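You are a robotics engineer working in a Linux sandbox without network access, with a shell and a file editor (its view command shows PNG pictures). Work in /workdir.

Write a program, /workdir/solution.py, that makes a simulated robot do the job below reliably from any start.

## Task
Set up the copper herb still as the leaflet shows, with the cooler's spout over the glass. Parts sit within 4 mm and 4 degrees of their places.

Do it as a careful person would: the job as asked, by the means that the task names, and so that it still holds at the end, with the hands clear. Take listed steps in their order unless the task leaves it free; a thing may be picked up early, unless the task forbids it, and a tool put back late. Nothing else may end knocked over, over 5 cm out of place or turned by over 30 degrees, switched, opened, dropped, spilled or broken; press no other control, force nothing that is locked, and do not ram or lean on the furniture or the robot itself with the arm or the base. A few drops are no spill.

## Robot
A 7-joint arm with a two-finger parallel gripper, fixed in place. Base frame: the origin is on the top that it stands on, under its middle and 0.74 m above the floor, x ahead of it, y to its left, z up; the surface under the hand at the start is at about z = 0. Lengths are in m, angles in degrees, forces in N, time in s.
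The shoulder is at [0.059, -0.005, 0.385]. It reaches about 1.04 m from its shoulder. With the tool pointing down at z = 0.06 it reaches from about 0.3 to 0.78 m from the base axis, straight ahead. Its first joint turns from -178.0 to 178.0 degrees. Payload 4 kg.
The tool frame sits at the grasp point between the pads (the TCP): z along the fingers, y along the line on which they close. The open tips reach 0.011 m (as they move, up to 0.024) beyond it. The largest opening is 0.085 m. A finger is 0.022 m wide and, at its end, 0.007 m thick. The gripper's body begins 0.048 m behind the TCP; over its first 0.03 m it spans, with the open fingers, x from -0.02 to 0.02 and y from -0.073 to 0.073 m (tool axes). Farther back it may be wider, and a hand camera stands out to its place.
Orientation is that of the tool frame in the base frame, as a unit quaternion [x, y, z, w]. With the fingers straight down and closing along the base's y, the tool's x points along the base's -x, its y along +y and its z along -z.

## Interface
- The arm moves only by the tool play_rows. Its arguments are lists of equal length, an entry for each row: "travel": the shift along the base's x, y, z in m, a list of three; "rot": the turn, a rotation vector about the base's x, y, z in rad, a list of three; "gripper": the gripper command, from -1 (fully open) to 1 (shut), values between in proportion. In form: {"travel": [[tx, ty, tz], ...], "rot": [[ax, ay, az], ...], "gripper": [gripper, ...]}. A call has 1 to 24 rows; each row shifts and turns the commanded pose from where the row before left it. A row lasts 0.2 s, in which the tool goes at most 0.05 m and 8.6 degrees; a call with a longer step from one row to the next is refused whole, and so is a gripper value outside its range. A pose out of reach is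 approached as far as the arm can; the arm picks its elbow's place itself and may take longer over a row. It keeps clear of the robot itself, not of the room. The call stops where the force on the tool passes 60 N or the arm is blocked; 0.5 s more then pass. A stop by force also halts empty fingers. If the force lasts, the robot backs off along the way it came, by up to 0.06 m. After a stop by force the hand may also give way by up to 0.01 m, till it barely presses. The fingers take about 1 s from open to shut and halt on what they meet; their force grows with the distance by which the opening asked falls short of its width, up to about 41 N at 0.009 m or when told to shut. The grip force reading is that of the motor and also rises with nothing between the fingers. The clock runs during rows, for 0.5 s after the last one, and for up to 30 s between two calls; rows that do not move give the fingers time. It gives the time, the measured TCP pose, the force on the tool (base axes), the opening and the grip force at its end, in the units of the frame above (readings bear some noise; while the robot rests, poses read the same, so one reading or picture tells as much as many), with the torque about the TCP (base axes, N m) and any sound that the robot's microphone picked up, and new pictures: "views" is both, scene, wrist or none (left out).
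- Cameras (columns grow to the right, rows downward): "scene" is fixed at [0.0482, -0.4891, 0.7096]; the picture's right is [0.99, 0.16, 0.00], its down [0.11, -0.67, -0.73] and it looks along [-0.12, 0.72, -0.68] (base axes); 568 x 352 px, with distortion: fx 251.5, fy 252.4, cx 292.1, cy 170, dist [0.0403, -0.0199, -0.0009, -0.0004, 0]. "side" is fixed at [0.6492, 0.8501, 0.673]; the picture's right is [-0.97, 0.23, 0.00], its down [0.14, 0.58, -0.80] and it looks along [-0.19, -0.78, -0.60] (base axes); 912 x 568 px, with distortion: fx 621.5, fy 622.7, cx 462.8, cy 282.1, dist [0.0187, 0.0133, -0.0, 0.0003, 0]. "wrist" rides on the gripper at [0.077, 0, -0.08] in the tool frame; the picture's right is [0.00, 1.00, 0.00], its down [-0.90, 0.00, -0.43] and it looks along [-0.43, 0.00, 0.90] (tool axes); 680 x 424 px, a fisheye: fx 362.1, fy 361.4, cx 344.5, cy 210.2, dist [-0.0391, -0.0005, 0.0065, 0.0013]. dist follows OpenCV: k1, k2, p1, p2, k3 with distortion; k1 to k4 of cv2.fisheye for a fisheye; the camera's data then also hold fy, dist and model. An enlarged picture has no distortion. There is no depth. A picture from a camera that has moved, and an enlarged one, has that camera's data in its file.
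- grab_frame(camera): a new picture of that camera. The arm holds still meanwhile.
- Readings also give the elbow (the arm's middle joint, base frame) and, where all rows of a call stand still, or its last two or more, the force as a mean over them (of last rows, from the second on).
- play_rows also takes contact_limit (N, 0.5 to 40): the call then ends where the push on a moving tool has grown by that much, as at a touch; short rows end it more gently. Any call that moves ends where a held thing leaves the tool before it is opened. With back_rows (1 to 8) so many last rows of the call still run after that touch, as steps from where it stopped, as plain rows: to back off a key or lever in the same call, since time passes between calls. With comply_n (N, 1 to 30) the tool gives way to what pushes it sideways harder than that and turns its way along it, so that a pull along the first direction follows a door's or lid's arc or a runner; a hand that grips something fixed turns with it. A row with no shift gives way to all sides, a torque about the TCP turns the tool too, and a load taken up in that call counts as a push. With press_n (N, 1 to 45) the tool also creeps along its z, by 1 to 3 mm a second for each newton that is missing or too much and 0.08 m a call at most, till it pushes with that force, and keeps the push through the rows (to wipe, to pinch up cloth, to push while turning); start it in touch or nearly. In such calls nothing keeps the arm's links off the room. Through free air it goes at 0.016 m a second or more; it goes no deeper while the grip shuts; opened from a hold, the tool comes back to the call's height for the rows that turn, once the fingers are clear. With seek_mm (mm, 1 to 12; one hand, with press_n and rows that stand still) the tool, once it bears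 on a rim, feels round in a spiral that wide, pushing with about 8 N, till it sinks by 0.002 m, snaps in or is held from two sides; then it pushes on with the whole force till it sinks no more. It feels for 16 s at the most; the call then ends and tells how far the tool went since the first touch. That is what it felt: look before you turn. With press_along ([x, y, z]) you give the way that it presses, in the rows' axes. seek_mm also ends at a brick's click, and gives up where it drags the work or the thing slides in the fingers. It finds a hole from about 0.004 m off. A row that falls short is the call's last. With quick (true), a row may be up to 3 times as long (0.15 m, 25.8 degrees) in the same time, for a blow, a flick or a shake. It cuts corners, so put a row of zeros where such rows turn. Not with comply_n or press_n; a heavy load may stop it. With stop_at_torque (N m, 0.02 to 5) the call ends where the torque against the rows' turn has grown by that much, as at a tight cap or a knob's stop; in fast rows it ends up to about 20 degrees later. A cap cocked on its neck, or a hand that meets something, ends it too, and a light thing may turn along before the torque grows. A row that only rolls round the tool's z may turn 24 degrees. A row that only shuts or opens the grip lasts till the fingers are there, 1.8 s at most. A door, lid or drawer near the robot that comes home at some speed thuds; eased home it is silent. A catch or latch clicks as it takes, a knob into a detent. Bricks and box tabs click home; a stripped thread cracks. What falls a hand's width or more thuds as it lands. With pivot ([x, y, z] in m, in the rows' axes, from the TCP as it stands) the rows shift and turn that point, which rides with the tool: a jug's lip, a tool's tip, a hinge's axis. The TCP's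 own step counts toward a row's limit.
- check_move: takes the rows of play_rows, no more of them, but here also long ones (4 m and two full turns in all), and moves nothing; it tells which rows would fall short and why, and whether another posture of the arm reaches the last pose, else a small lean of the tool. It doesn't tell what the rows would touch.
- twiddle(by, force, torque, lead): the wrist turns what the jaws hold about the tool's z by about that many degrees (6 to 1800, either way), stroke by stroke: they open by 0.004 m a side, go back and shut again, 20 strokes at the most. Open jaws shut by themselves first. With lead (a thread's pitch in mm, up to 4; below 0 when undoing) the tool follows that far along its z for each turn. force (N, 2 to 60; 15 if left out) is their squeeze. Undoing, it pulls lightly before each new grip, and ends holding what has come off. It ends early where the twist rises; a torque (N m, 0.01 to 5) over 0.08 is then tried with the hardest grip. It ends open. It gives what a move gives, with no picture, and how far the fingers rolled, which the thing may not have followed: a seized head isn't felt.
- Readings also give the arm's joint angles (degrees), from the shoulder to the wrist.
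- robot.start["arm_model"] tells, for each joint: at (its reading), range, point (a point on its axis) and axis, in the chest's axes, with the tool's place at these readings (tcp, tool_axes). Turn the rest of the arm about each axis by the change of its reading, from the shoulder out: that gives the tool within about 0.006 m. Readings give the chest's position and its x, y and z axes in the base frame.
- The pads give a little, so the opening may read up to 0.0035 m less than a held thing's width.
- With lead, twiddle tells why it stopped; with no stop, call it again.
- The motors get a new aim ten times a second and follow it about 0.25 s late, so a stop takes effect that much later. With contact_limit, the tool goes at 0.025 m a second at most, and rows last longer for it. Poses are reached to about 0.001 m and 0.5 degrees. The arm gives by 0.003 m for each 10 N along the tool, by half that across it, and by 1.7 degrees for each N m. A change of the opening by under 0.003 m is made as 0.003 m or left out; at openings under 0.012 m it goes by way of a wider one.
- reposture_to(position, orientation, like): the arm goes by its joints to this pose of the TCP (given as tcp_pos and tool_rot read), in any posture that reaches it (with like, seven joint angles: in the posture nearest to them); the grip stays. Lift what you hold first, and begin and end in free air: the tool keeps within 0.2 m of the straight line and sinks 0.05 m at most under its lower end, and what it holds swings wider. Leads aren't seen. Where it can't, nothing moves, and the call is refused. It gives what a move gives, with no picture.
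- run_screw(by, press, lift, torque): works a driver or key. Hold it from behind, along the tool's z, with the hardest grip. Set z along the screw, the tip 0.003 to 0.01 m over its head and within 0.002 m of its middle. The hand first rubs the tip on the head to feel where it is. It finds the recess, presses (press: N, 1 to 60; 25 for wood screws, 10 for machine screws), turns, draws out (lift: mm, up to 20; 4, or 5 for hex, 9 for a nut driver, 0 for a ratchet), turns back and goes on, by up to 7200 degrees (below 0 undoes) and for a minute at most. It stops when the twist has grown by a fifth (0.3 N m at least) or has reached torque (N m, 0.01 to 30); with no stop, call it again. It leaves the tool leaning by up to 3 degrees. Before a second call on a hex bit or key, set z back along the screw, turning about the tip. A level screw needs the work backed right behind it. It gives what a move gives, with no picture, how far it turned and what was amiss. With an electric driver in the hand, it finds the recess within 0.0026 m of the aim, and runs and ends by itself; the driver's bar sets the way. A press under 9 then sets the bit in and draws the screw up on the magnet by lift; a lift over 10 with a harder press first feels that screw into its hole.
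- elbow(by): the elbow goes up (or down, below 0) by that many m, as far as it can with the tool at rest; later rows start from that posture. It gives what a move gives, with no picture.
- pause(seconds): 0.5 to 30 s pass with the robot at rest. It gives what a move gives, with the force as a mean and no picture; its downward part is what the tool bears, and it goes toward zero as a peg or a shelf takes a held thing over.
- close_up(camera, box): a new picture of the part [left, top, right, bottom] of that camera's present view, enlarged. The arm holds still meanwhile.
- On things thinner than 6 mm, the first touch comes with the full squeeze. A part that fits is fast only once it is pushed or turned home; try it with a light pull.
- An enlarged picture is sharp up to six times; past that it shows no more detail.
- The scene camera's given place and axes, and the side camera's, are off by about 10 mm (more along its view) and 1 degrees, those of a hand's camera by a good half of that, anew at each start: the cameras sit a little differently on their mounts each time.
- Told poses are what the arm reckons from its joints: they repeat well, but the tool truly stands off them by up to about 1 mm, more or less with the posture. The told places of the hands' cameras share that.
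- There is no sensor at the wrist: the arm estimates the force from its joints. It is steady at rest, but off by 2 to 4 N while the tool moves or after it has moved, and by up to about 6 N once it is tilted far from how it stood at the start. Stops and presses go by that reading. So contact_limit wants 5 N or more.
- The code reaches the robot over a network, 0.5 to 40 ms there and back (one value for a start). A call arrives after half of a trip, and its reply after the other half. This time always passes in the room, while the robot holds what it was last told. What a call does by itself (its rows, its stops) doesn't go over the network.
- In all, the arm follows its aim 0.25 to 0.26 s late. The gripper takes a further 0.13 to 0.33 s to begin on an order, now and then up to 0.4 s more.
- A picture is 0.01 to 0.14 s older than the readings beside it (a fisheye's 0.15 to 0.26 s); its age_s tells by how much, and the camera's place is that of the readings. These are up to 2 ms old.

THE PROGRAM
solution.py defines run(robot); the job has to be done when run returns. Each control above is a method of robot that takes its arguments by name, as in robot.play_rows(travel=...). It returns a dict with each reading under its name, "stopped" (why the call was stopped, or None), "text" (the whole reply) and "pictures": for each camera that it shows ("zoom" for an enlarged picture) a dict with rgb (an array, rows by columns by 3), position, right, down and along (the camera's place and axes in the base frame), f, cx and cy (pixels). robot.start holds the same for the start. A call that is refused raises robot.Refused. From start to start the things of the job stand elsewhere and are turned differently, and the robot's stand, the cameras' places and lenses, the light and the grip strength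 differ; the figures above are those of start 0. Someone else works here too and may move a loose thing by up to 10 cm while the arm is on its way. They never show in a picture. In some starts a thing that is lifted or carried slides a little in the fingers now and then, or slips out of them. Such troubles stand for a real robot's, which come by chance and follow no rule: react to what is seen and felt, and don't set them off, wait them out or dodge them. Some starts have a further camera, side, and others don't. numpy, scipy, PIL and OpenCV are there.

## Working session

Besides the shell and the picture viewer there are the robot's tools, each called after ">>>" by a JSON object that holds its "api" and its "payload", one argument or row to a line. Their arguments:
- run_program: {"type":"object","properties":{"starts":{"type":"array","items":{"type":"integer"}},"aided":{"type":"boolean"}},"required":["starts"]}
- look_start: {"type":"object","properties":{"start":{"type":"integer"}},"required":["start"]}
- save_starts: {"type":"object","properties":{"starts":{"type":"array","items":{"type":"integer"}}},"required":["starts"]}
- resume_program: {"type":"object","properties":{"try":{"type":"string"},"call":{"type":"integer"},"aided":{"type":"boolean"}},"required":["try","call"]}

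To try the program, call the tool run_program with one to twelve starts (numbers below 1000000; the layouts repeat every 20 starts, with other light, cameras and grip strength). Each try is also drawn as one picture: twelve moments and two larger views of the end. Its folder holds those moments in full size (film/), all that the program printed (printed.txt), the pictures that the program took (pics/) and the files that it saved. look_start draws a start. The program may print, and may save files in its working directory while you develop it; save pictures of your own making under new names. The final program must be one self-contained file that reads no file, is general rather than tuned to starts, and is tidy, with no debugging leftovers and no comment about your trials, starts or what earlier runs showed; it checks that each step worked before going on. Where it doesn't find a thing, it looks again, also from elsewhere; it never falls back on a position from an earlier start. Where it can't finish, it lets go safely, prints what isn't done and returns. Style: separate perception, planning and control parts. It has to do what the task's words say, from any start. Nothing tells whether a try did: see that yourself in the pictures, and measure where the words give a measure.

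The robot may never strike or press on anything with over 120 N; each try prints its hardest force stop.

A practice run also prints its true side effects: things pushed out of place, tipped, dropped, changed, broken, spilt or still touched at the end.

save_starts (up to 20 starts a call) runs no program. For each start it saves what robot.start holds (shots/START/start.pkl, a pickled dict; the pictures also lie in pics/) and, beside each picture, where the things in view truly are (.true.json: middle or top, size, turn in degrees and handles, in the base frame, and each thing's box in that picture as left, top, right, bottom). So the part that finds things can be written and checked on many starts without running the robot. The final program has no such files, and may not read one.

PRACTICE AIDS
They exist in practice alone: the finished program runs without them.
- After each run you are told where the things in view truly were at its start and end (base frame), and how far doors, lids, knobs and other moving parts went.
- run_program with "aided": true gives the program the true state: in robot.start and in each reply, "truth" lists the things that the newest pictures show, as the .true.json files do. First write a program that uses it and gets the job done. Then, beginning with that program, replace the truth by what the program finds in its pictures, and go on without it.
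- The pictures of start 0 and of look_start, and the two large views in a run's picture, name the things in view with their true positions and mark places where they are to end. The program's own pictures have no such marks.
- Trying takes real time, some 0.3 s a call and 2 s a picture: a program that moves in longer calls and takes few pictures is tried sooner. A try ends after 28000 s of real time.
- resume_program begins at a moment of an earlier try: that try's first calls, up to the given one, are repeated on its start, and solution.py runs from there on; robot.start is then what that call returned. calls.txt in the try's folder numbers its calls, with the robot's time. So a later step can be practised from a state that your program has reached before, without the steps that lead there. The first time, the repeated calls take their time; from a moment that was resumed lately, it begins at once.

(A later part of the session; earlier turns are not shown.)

View /workdir/v/a.jpg

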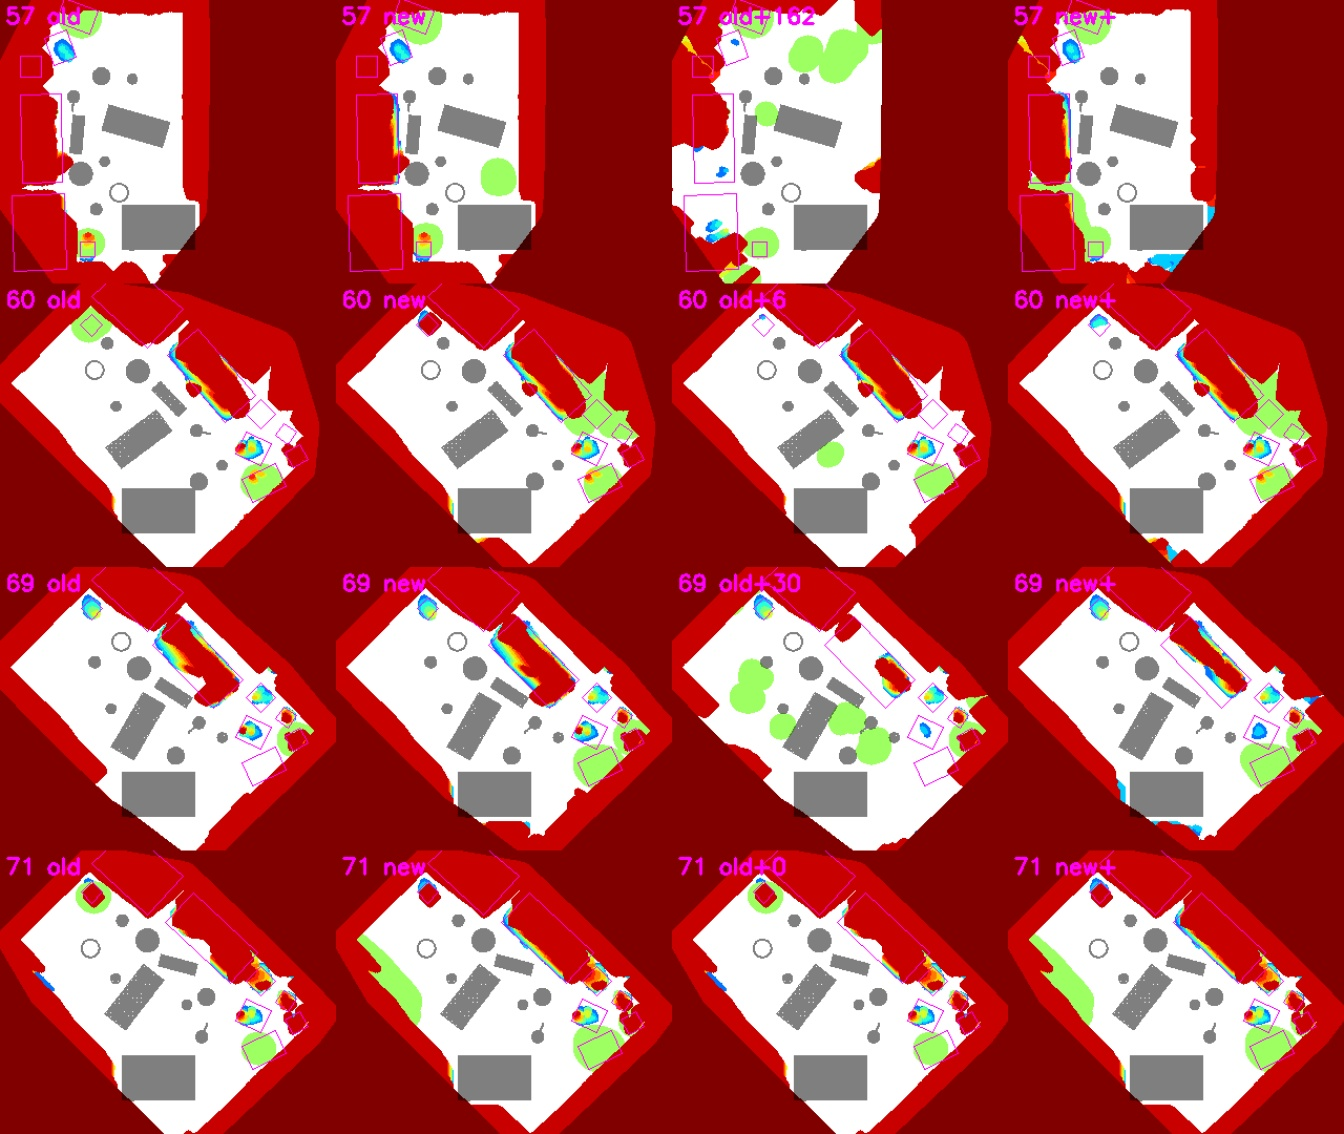

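```bash
cd /workdir && ls && wc -l src/*.py && cat mk.sh
```

```text
dev
fallen.pkl
mk.sh
pics
runs
shots
solution.py
src
src_ctx2
src_ctx3
src_ctx5a
src_ctx6
start0
tools_dump.py
v
   248 src/10_geometry.py
   148 src/20_kit.py
   155 src/30_views.py
   196 src/31_fitting.py
   355 src/32_maps.py
   538 src/40_planning.py
    79 src/50_arm.py
   397 src/60_job.py
  2116 total
#!/bin/bash
# mk.sh dev [extra.py] | final
cd /workdir
if [ "$1" = dev ]; then cat src/[1-6]*.py dev/hooks.py $2 > solution.py; else cat src/[1-6]*.py | grep -v '# DEV' > solution.py; fi
python -c "import ast;ast.parse(open('solution.py').read())" && wc -l solution.py
```

```bash
cd /workdir && cat src/40_planning.py
```

```text
# ======================================================================================
# Planning: postures, free room, routes and grips
# ======================================================================================

RISKY, IMPOSSIBLE = 30.0, 1e3
SAFE, CEILING = 0.33, 0.42  # heights of the TCP: above all clutter, and the highest of any way
HOVER, LIFT = 0.09, 0.025   # from how far the hand comes to a grip, and how far it then rises straight up


def polar_of(pose):
    """A tool pose as (radius, bearing, height, twist against the bearing, lean about x, lean about y)."""
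    x, y, z = pose[:3, 3] - SHOULDER
    qx, qy, qz, qw = Rotation.from_matrix(pose[:3, :3] @ DOWN).as_quat()
    bearing, azimuth = np.arctan2(y, x), 2 * np.arctan2(qz, qw)
    lean = rotvec_of(turn(-azimuth * EZ) @ pose[:3, :3] @ DOWN)
    return np.array([np.hypot(x, y), bearing, z, wrap(azimuth - bearing), lean[0], lean[1]])


def polar_pose(radius, bearing, height, twist, lean_x=0.0, lean_y=0.0):
    return pose_of(SHOULDER + radius * heading(bearing) + height * EZ,
                   turn((bearing + twist) * EZ) @ turn((lean_x, lean_y, 0)) @ DOWN)


def between(start, goal, count):
    """So many poses on the straight way to a goal, without the first."""
    shift, spin = goal[:3, 3] - start[:3, 3], rotvec_of(goal[:3, :3] @ start[:3, :3].T)
    return [pose_of(start[:3, 3] + share * shift, turn(share * spin) @ start[:3, :3])
            for share in np.arange(1, count + 1) / count]


def straight(start, goal, stride=0.03, swing=6 * DEG):
    return between(start, goal, max(1, int(np.ceil(np.max(np.divide(gap_between(start, goal), (stride, swing)))))))


def backed(pose, distance):
    return shifted(pose, -distance * pose[:3, 2])


class Kinematics:
    """The arm's joints, from its model; all methods work on stacks of postures and poses."""

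    def __init__(self, start):
        model = start["arm_model"]
        chest = pose_of(start["chest position"], np.transpose(start["chest axes"]))
        self.home = np.radians(model["at"])
        self.low, self.high = np.radians(model["range"]).T
        self.points, self.axes = apply(chest, model["point"]), unit(np.array(model["axis"]) @ chest[:3, :3].T)
        self.tool = chest @ pose_of(model["tcp"], Rotation.from_matrix(np.transpose(model["tool_axes"])).as_matrix())
        self.twists = np.zeros((7, 4, 4))
        self.twists[:, :3, :3] = np.cross(np.eye(3), self.axes[:, None])
        self.twists[:, :3, 3] = np.cross(self.points, self.axes)

    def forward(self, joints):
        """The tool's poses, and the points and axes of the joints."""
        angle = (joints - self.home)[..., None, None]
        frames = np.eye(4) + np.sin(angle) * self.twists + (1 - np.cos(angle)) * (self.twists @ self.twists)
        for k in range(1, 7):
            frames[:, k] = frames[:, k - 1] @ frames[:, k]
        points = (frames[..., :3, :3] @ self.points[..., None])[..., 0] + frames[..., :3, 3]
        return frames[:, -1] @ self.tool, points, (frames[..., :3, :3] @ self.axes[..., None])[..., 0]

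    def approach(self, joints, goals, rounds, free=np.ones(7)):
        """Least joint motion toward the goals, as the robot makes it; also the distance that is left."""
        for _ in range(rounds):
            tools, points, axes = self.forward(joints)
            spin = Rotation.from_matrix(goals[:, :3, :3] @ tools[:, :3, :3].swapaxes(1, 2)).as_rotvec()
            error = np.hstack([goals[:, :3, 3] - tools[:, :3, 3], 0.3 * spin])
            rates = np.concatenate([np.cross(axes, tools[:, None, :3, 3] - points), 0.3 * axes], -1) * free[:, None]
            step = (rates @ np.linalg.solve(rates.swapaxes(1, 2) @ rates + 1e-4 * np.eye(6), error[..., None]))[..., 0]
            step /= np.maximum(1, np.abs(step).max(axis=1, keepdims=True) / 0.4)
            joints = np.clip(joints + step, self.low, self.high)
        return joints, np.linalg.norm(error, axis=1)

    def postures(self, goals, swing=0.0):
        """Elbow-up postures for the goals, and their strain."""
        polar = np.array([polar_of(goal) for goal in goals])
        seeds = np.tile([0, 0.6, swing, 1.5, 0, 1.0, 0], (len(goals), 1))
        seeds[:, 0], seeds[:, 6] = polar[:, 1], polar[:, 3]
        joints, miss = self.approach(seeds, np.array(goals), 16, free=np.arange(7) != 2)
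        return joints, self.strain(joints, miss)

    def strain(self, joints, miss):
        """How near the postures come to a joint's stop, the stretched arm or the straight wrist."""
        room = np.minimum(joints - self.low, self.high - joints)
        room[:, 3] = np.minimum(room[:, 3] + 2 * DEG, joints[:, 3] - 12 * DEG)
        room = np.column_stack([room, np.maximum(np.abs(joints[:, 5]) - 5 * DEG, 2 * DEG)])
        cost, least = 3 * np.sum(np.maximum(1 - room / (25 * DEG), 0) ** 2, axis=1), room.min(axis=1)
        cost += 5 * (joints[:, 5] < 0) + RISKY * (least < 5 * DEG)
        return cost + IMPOSSIBLE * ((miss > 2 * MM) | (least < 1.5 * DEG))

    def rehearse_all(self, joints, ways):
        """The postures at the ends of equally long ways, and the worst strain on each."""
        worst = np.zeros(len(joints))
        for poses in np.swapaxes(ways, 0, 1):
            joints, miss = self.approach(joints, poses, 3)
            worst = np.maximum(worst, self.strain(joints, miss))
        return joints, worst

    def rehearse(self, joints, way):
        ends, worst = self.rehearse_all(joints[None], [way])
        return ends[0], worst[0]

    def paced(self, start, joints, poses):
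        """The poses, with more between them where a joint would have to turn fast."""
        rows = [start]
        for pose in poses:
            before, joints = joints, self.rehearse(joints, [pose])[0]
            count = max(len(straight(rows[-1], pose, 0.048, 8.4 * DEG)), np.abs(joints - before).max() / (9 * DEG))
            rows += between(rows[-1], pose, int(np.ceil(count)))
        return rows[1:]

    def similar(self, first, second):
        """Whether two postures have about the same elbow and wrist."""
        elbows = self.forward(np.array([first, second]))[1][:, 3]
        return np.linalg.norm(elbows[0] - elbows[1]) < 0.08 and np.abs(first - second)[4:].max() < 25 * DEG


class Relief:
    """How high things stand over each spot of the table."""
    PENALTIES = {-8: 40.0, -4: 30.0, 0: 30.0, 1: 12.0, 2: 4.0, 4: 1.5, 7: 0.5}  # by the number of cells between

    def __init__(self, bodies, clutter):
        self.solid = Grid.heights(bodies) + np.float32(1 * MM)
        self.layers = {cells: (cv2.dilate if cells > 0 else cv2.erode)(np.maximum(self.solid, clutter), disc(abs(cells)))
                       for cells in self.PENALTIES}

    @staticmethod
    def footprint(poses, points):
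        points = placed(poses, points)
        return Grid.cells(points), points[..., 2]

    def crowding(self, poses, points):
        """For each pose, how near points that ride with it come to other things."""
        cells, z = self.footprint(poses, points)
        cost = IMPOSSIBLE * (z < self.solid[cells]).any(axis=1)
        for margin, penalty in self.PENALTIES.items():
            cost = cost + penalty * np.log1p((z < self.layers[margin][cells]).sum(axis=1) / 5) / 2
        return cost

    def lacking(self, poses, points, margin):
        """By how much each pose has to rise to pass over everything with a margin of so many cells."""
        cells, z = self.footprint(poses, points)
        return np.maximum(self.layers[margin][cells] + 0.8 * margin * Grid.CELL - z, 0).max(axis=1)


def relief_of(scene, apart=None):
    """The heights of all things but one; a part that is missing might be anywhere."""
    return Relief(scene.bodies(apart), np.maximum(scene.clutter_heights, np.float32(0.14 if scene.missing else 0)))


@functools.lru_cache(maxsize=None)
def hand_points(opening):
    return np.vstack([solid.surface(12 * MM if solid.bound < 0.1 else 25 * MM) for solid in hand_solids(opening)])


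def sweep_line(start, twist, goal, count=None):
    """Level poses on an arc round the robot; twist is the reading of the last joint at the start."""
    first, last = polar_of(start), polar_of(goal)
    first[3] = twist + wrap(first[3] - twist)
    first[2] = last[2] = min(first[2], last[2])
    change = last - first
    length = np.hypot(change[0], change[1] * max(first[0], last[0]))
    swing = np.hypot(change[1] + change[3], np.linalg.norm(change[4:]))
    count = count or int(max(length / 0.015, swing / (6 * DEG))) + 2
    return np.array([polar_pose(*(first + share * change)) for share in np.linspace(0, 1, count)])


def bent(line, first, second):
    """A line pushed aside by so much after one and two thirds of its length."""
    aside = np.interp(np.linspace(0, 3, len(line)), range(4), (0, first, second, 0))
    poses = line.copy()
    poses[:, :3, 3] += np.outer(aside, np.cross(EZ, unit(line[-1, :3, 3] - line[0, :3, 3])))
    return poses


def raised(line, start, goal, lift):
    """The corners of a way from start to goal along a line that is raised by at least the lifts."""
    lift = np.minimum(ndimage.maximum_filter1d(lift, 3), np.maximum(CEILING - line[:, 2, 3], 0))
    lift[[0, -1]] = np.maximum(lift[[0, -1]], np.array([start[2, 3], goal[2, 3]]) - line[0, 2, 3])
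    steps = np.abs(np.subtract.outer(np.arange(len(line)), np.arange(len(line))))
    poses = line.copy()
    poses[:, 2, 3] += np.max(lift - 0.03 * steps, axis=1)
    return [start, *poses, goal]


def traced(corners, stride, swing):
    """Poses along the corners, without the first, at most a stride and a swing apart."""
    poses = [corners[0]]
    for corner, following in zip(corners[1:], [*corners[2:], None]):
        if following is not None and np.all(np.less(gap_between(poses[-1], following), (stride, swing))):
            continue
        poses += straight(poses[-1], corner, stride, swing)
    return poses[1:]


def opening_for(part):
    return min(part.width + 24 * MM, WIDEST)


def spun(pose):
    """A pose at all turns about its z axis."""
    return np.array([pose @ upright(0, 0, 0, yaw) for yaw in np.arange(0, 360, 15) * DEG])


def grip_at(part, hold, pitch, side, roll, depth, aside=0.0):
    """The tool's pose in the part's frame, pitched about the closing line.

    The hold lies a depth behind the finger tips, and aside from the middle of the pads.
    """
    on_leg = abs(hold[0]) > 0.06
    rotation = turn((on_leg + 1 - side) * np.pi / 2 * EZ) @ DOWN @ turn(pitch * EY)
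    rotation = turn(roll * unit(np.subtract(PIPE_PATH[6], PIPE_PATH[5]))) @ rotation
    return pose_of(hold - rotation @ (aside, 0, tip_reach(part.width) - depth), rotation)


def usual_grips(part):
    """Yields (tool pose, cost) of deep grips from above."""
    sides, tip = (1, -1) if part in (STAND, PIPE) else (1,), tip_reach(part.width)
    for pitch, side in itertools.product(np.radians([0, -12, 12, -24, 24, -34, 34, -44, 44, -54, 54, 64]), sides):
        for roll in np.radians([-42, -25, 25, 42]) if part is PIPE else (0,):
            tool = grip_at(part, part.holds[0], pitch - side * (part is PIPE) * PIPE_SLOPE * DEG, side, roll, 14 * MM)
            lowest = apply(tool, [(-11 * MM, 0, tip), (11 * MM, 0, tip)])[:, 2].min()
            yield shifted(tool, max(part.floor - lowest, 0) * EZ), (pitch / 0.5) ** 2 + 2 * roll ** 2


def other_grips(part):
    """Yields (tool pose, cost) of grips from all sides, shallow ones too, for a part that lies awkwardly."""
    sides = (1, -1) if part in (STAND, PIPE) else (1,)
    pinches = ((14, 0, 0), (9, 0, 1), (4.5, 0, 3), (3.5, 7.5, 4), (3.5, -7.5, 4))
    for hold, side, (depth, aside, cost) in itertools.product(part.holds, sides, pinches):
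        if part is PIPE and abs(hold[0]) < 0.06:
            rolls = (-94, 94) if aside else (-105, -94, -80, -60, -40, 0, 40, 60, 80, 94, 105)
            angles = [(pitch - side * PIPE_SLOPE, roll, abs(pitch) / 15)
                      for pitch in range(-54, 55, 18) for roll in rolls]
        else:
            angles = [(pitch, 0, 4 * (part is PIPE)) for pitch in range(-165, 166, 15)]
        for pitch, roll, extra in angles:
            yield grip_at(part, hold, pitch * DEG, side, roll * DEG, depth * MM, aside * MM), cost + extra


def hand_fits(part, tool):
    """Whether the hand can get to a grip, shut and open again with only its pads touching the part."""
    points = apply(inverse(tool), part.skin)
    stages = [(0, part.width + 5 * MM)] + [(back, part.width + 16 * MM) for back in (0, 0.012, 0.03)]
    return not any(solid.inside(points + back * EZ).any() for back, opening in stages for solid in hand_solids(opening))


def unseen(part, tool):
    """The share of the cooler's spout, or of the pipe, that the camera can't see in a grip."""
    points, camera = along(SPOUT_PATH if part is COOLER else PIPE_PATH), tool @ Camera.NOMINAL
    _, down, ahead = apply(inverse(camera), points).T
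    screens = [(part.solids, np.eye(4)), (hand_solids(part.width)[:-4], tool)]
    fronts = points + 8 * MM * unit(camera[:3, 3] - points)
    return np.mean(hidden(fronts, camera[:3, 3], screens) | (np.abs(down) > 0.6 * ahead))


@functools.lru_cache(maxsize=None)
def grips_on(part, usual):
    """The tool's poses in the part's frame, and their costs."""
    grips = list(usual_grips(part) if usual else other_grips(part))
    if part is COOLER:
        grips = [(spin @ tool, cost) for tool, cost in grips for spin in spun(np.eye(4))]
    tools, costs = zip(*(grip for grip in grips if usual or hand_fits(part, grip[0])))
    costs = np.add(costs, [0.0 if part.round else 8 * unseen(part, tool) for tool in tools])
    return np.array(tools), costs - costs.min()


@dataclass
class Goals:
    """Poses in which a part may be set down, their costs, and how deep it sits there."""
    poses: np.ndarray
    costs: np.ndarray
    depth: float

    def hovering(self, pose):
        return shifted(pose, (self.depth + 15 * MM) * EZ)


def seat_goals(part, seat, handicap=0.0):
    poses = spun(seat) if part.round else seat[None]
    return Goals(poses, np.full(len(poses), float(handicap)), SEATS[part].depth * MM)


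def table_goals(part, tilts, near, scene, relief, handicap=0.0):
    """Poses at these tilts on roomy spots of the table, in easy reach and near a point."""
    room = ndimage.distance_transform_edt((relief.layers[0] < 5 * MM) & (cv2.erode(scene.top, disc(10)) > 0)) * Grid.CELL
    reach, far = (np.linalg.norm((Grid.centres() - point)[..., :2], axis=2) for point in (SHOULDER, near))
    cost = 6 * far + 40 * np.maximum(0.12 - room, 0) + 15 * np.maximum(np.abs(reach - 0.47) - 0.06, 0)
    cost += IMPOSSIBLE * (room < part.radius + 10 * MM)
    attitudes = [laid(part, tilt, yaw) for tilt in np.radians(tilts) for yaw in np.arange(0, 360, 20) * DEG]
    poses, costs = [], []
    for _ in range(4):
        spot = Grid.centres().reshape(-1, 3)[cost.argmin()]
        poses += [shifted(attitude, spot) for attitude in attitudes]
        costs += [cost.min()] * len(attitudes)
        cost += IMPOSSIBLE * (np.linalg.norm(Grid.centres() - spot, axis=2) < 0.12)
    return Goals(np.array(poses), np.array(costs) + handicap, 0.0)


def upright_goals(part, scene, relief, to_seat):
    """Yields the ways of standing that bring a part nearer to its seat: that itself, or a spot on the table."""
    here = scene.poses[part]
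    fallen = has_fallen(here)
    if to_seat:
        yield seat_goals(part, scene.seat(part), 10 * (fallen and part is not PIPE))
    if part is not PIPE:
        yield table_goals(part, [0], here[:3, 3], scene, relief, 30 * (not fallen))
    elif not alike(PIPE, here, scene.poses[REST], 10 * MM, 10 * DEG):
        yield seat_goals(PIPE, scene.poses[REST], 30 * to_seat)


def gate_of(pose):
    """A pose high up and near the robot, with room to change the arm's posture."""
    radius, bearing, _, twist, *lean = polar_of(pose)
    return polar_pose(np.clip(radius, 0.38, 0.5), bearing, CEILING, twist, *np.multiply(lean, 0.5))


@dataclass
class Way:
    """The tool's poses, one to a row, with the posture at the end and the worst strain."""
    poses: list
    posture: np.ndarray
    strain: float

    @property
    def open(self):
        return self.strain < IMPOSSIBLE

    @property
    def easy(self):
        return self.strain < RISKY


@dataclass
class Plan:
    """How a part is moved: its pose as it is gripped, the grip, the posture over it, and its goal."""
    here: np.ndarray
    grip: np.ndarray
    posture: np.ndarray
    goals: Goals
    goal: np.ndarray
    cost: float

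    @property
    def pick(self):
        return self.here @ self.grip

    @property
    def hover(self):
        return backed(self.pick, HOVER)


class Planner:
    def __init__(self, kinematics):
        self.kinematics, self.random = kinematics, np.random.default_rng(0)
        self.mishaps, self.detours = [], collections.Counter()

    def shunned(self, tools):
        """The cost of tool poses for being like those with which something has gone wrong."""
        cost = np.zeros(tools.shape[:-2])
        for mishap in self.mishaps:
            near = np.linalg.norm(tools[..., :3, 3] - mishap[:3, 3], axis=-1) < 0.05
            cost += 5 * near * np.exp(-2 * np.sum((tools - mishap)[..., :3, :3] ** 2, axis=(-1, -2)))
        return cost

    def passage(self, start, joints, goal, relief):
        """A way for the empty hand, as high as the arm allows."""
        line, ways = sweep_line(start, joints[6], goal), []
        lift = relief.lacking(line, hand_points(WIDEST), 7)
        for level in (SAFE, 0.25, 0.15):
            poses = traced(raised(line, start, goal, np.maximum(lift, level - line[:, 2, 3])), 0.045, 8 * DEG)
            ways.append(Way(poses, *self.kinematics.rehearse(joints, poses)))
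            if ways[-1].easy:
                break
        return min(ways, key=lambda way: way.strain)

    def carry(self, part, held, start, joints, goals, goal, relief):
        """A low, slow way for a held part to over its goal, round other things rather than over them."""
        points = np.vstack([hand_points(part.width), apply(held, part.skin[::3])])
        above, place = goals.hovering(goal) @ inverse(held), goal @ inverse(held)
        line, routes, ways = sweep_line(start, joints[6], above), [], []
        for detour in itertools.product((0, -0.06, 0.06, -0.13, 0.13), repeat=2):
            poses = bent(line, *detour)
            lift = relief.lacking(poses, points, 4)
            corners = np.array(raised(poses, start, above, lift))
            steps = np.linalg.norm(np.diff(corners[:, :3, 3], axis=0), axis=1)
            if np.max(lift + line[:, 2, 3]) < CEILING + 0.01:
                routes.append((steps @ (0.04 + corners[1:, 2, 3] - line[0, 2, 3]), corners))
        for _, corners in sorted(routes, key=lambda entry: entry[0])[:5]:
            whole = traced(corners, 0.045, 8 * DEG) + straight(above, place) + straight(place, backed(place, 0.08))
            ways.append(Way(traced(corners, 0.018, 6 * DEG), *self.kinematics.rehearse(joints, whole)))
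            if ways[-1].easy:
                break
        return min(ways, key=lambda way: way.strain, default=Way([], joints, IMPOSSIBLE))

    @staticmethod
    def room_for(part, tools, relief):
        """The cost of what stands near the hand as it comes to each tool pose, grips and leaves."""
        stages = [(0, part.width)] + [(back, opening_for(part)) for back in (0, 0.03, 0.06)]
        return np.max([relief.crowding(tools @ pose_of(-back * EZ), hand_points(opening))
                       for back, opening in stages], axis=0)

    def rate(self, part, tools, relief, swing=0.0):
        """Cost and posture of reaching each tool pose from where it hovers."""
        cost, joints = np.full(tools.shape[:-2], IMPOSSIBLE), np.zeros((*tools.shape[:-2], 7))
        able = tools[..., 2, 2] < 0.3
        if able.any():
            joints[able], cost[able] = self.kinematics.postures(tools[able] @ pose_of(-HOVER * EZ), swing)
            cost[able] += self.kinematics.strain(*self.kinematics.approach(joints[able], tools[able], 6))
        able = cost < IMPOSSIBLE
        if able.any():
            cost[able] += self.room_for(part, tools[able], relief)
        return cost + self.shunned(tools), joints

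    def trial(self, part, plan, posture, relief):
        """The worst strain of carrying out a plan from a posture over the part."""
        lifted = shifted(plan.pick, LIFT * EZ)
        joints, strain = self.kinematics.rehearse(posture, traced([plan.hover, plan.pick, lifted], 0.03, 1))
        return max(strain, self.carry(part, inverse(plan.grip), lifted, joints, plan.goals, plan.goal, relief).strain)

    def pairings(self, part, here, goals, usual, relief, joints_now, swing):
        """Yields likely plans with the elbow swung out by an angle, the best first."""
        grips, grip_cost = grips_on(part, usual)
        heres = spun(here) if part.round else here[None]
        pick_cost, joints = self.rate(part, heres @ grips[:, None], relief, swing)
        pick_cost += grip_cost[:, None] + 0.05 * np.abs(joints[..., 6] - joints_now[6])
        likely = np.argsort(pick_cost.min(axis=1))[:4000 // len(goals.poses)]
        likely = likely[pick_cost[likely].min(axis=1) < IMPOSSIBLE]
        grips, pick_cost, joints = grips[likely], pick_cost[likely], joints[likely]
        place_cost, ends = self.rate(part, goals.poses @ grips[:, None], relief, swing)
        total = pick_cost[:, :, None] + (place_cost + goals.costs)[:, None]
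        total += 0.2 * np.abs(joints[:, :, None, 6] - ends[:, None, :, 6])
        order = np.argsort(total, axis=None)[:np.sum(total < IMPOSSIBLE)]
        if not len(order):
            return
        grip, first, last = np.unravel_index(np.r_[order[:150], order[150::len(order) // 150 + 1]], total.shape)
        lines = [sweep_line(shifted(heres[i] @ grips[k], LIFT * EZ), joints[k, i, 6],
                            goals.hovering(goals.poses[j]) @ grips[k], 20) for k, i, j in zip(grip, first, last)]
        cost = total[grip, first, last] + self.kinematics.rehearse_all(joints[grip, first], lines)[1]
        tried = np.zeros(len(cost))
        while (cost + tried).min() < IMPOSSIBLE:
            n = (cost + tried).argmin()
            yield Plan(heres[first[n]], grips[grip[n]], joints[grip[n], first[n]], goals, goals.poses[last[n]], cost[n])
            tried += (grip == grip[n]) * (1.0 * (first == first[n]) + 1.0 * (last == last[n]))
            tried[n] = IMPOSSIBLE

    def transfer(self, part, here, goals, usual, relief, joints_now):
        """The best plan to move a part from here to one of the goals, or None."""
        plans = []
        for swing in (0.0, -0.6, 0.6, -1.2, 1.2):
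            for plan in itertools.islice(self.pairings(part, here, goals, usual, relief, joints_now, swing), 8):
                way_up = self.passage(plan.hover, plan.posture, gate_of(plan.hover), relief)
                strain = max(way_up.strain, self.trial(part, plan, plan.posture, relief))
                plan.cost += strain
                plans.append(plan)
                if strain < RISKY:
                    break
            if any(plan.cost < goals.costs.min() + (15 if usual else 20) for plan in plans):
                break
        return min((plan for plan in plans if plan.cost < IMPOSSIBLE), key=lambda plan: plan.cost, default=None)

    def stopovers(self, part, tilt, onward, scene, relief):
        """Spots to lay a part down on at a tilt, each at the cost of getting it from there to the onward goals."""
        goals = table_goals(part, [tilt], scene.poses[part][:3, 3], scene, relief, 15 * (1 + self.detours[part]))
        grips, cost = grips_on(part, False)
        clear = placed(goals.poses[0] @ grips, hand_points(part.width))[..., 2].min(axis=1) > 1 * MM
        grips = grips[clear]
        cost = cost[clear] + np.min([np.min(self.rate(part, end.poses @ grips[:, None], relief)[0] + end.costs, axis=1)
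                                     for end in onward], axis=0, initial=IMPOSSIBLE)
        best = np.argsort(cost)[:50]
        goals.costs += np.min(self.rate(part, goals.poses @ grips[best, None], relief)[0] + cost[best, None], axis=0,
                              initial=IMPOSSIBLE)
        return goals

    def next_move(self, part, scene, joints_now, to_seat):
        """A plan that takes a part to its seat if it can, or else to where it is easier to take; or None."""
        here, relief, plans = scene.poses[part], relief_of(scene, part), []

        def worth_trying(cost):
            return cost + 10 < min((plan.cost for plan in plans), default=IMPOSSIBLE)

        def consider(goals):
            for usual, handicap in ((True, 0), (False, 6)):
                if worth_trying(goals.costs.min() + handicap):
                    plan = self.transfer(part, here, goals, usual, relief, joints_now)
                    if plan:
                        plan.cost += handicap
                        plans.append(plan)

        onward = sorted(upright_goals(part, scene, relief, to_seat), key=lambda goals: goals.costs.min())
        for goals in onward:
            consider(goals)
        for sign in (1, -1):
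            if has_fallen(here) and worth_trying(30):
                consider(self.stopovers(part, sign * part.tilts[0], onward, scene, relief))
        best = min(plans, key=lambda plan: plan.cost, default=None)
        self.detours[part] += bool(best) and has_fallen(best.goal)
        return best

    def delivery(self, part, held, start, joints, goals, relief, planned=None):
        """(goal, way) for a part as it lies in the hand now, or None; the planned goal is tried first."""
        places = goals.poses @ inverse(held)
        lines = [sweep_line(start, joints[6], goals.hovering(place), 20) for place in places]
        ends, cost = self.kinematics.rehearse_all(np.tile(joints, (len(lines), 1)), lines)
        room = self.room_for(part, pose_of(3 * MM * EZ) @ places, relief)
        cost = np.minimum(cost, 2 * RISKY) + room + goals.costs + 0.3 * np.abs(ends - joints).sum(axis=1)
        if planned is not None:
            cost -= 5 * np.isclose(goals.poses, planned).all(axis=(1, 2))
        options = []
        for k in [k for k in np.argsort(cost) if cost[k] < IMPOSSIBLE / 2][:10]:
            options.append((goals.poses[k], self.carry(part, held, start, joints, goals, goals.poses[k], relief)))
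            if options[-1][1].easy:
                break
        return min((option for option in options if option[1].open), key=lambda option: option[1].strain, default=None)

    def lookout(self, point, distance, relief, joints_now, seen_from=(), screens=(), slant=30 * DEG):
        """A pose and posture from which the camera has a clear view of a point, unlike the views so far."""
        tools, ranges = [], []
        for azimuth, pitch, factor in itertools.product(
                np.arange(0, 360, 20) * DEG, np.radians([-20, 0, 20, 40, 55, 70]), (1, 1.25, 1.6)):
            rotation = turn(azimuth * EZ) @ DOWN @ turn(pitch * EY)
            ahead = apply(Camera.NOMINAL, factor * distance * unit(np.array([0, -0.1, 1])))
            tools.append(pose_of(point - rotation @ ahead, rotation))
            ranges.append(factor)
        tools = np.array(tools)
        joints, cost = self.kinematics.postures(tools)
        eyes = (tools @ Camera.NOMINAL)[:, :3, 3]
        sights = unit(eyes - point)
        cost += IMPOSSIBLE * (relief.lacking(tools, hand_points(WIDEST), 7) > 0) + 4 * np.array(ranges)
        cost += 0.3 * np.abs(joints[:, 6] - joints_now[6]) + 4 * (np.arccos(sights[:, 2]) - slant) ** 2
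        for earlier in seen_from:
            cost += 6 * np.maximum(1 - np.linalg.norm(sights - unit(earlier - point), axis=1) / 0.9, 0)
        for k in np.flatnonzero(cost < IMPOSSIBLE):
            cost[k] += 10 * hidden(point + 0.015 * np.array([EX, -EX, EY, -EY, EZ]), eyes[k], screens).mean()
        best = np.argmin(cost + self.random.uniform(0, min(len(self.mishaps), 3), len(cost)))
        return (tools[best], joints[best]) if cost[best] < IMPOSSIBLE else None
```

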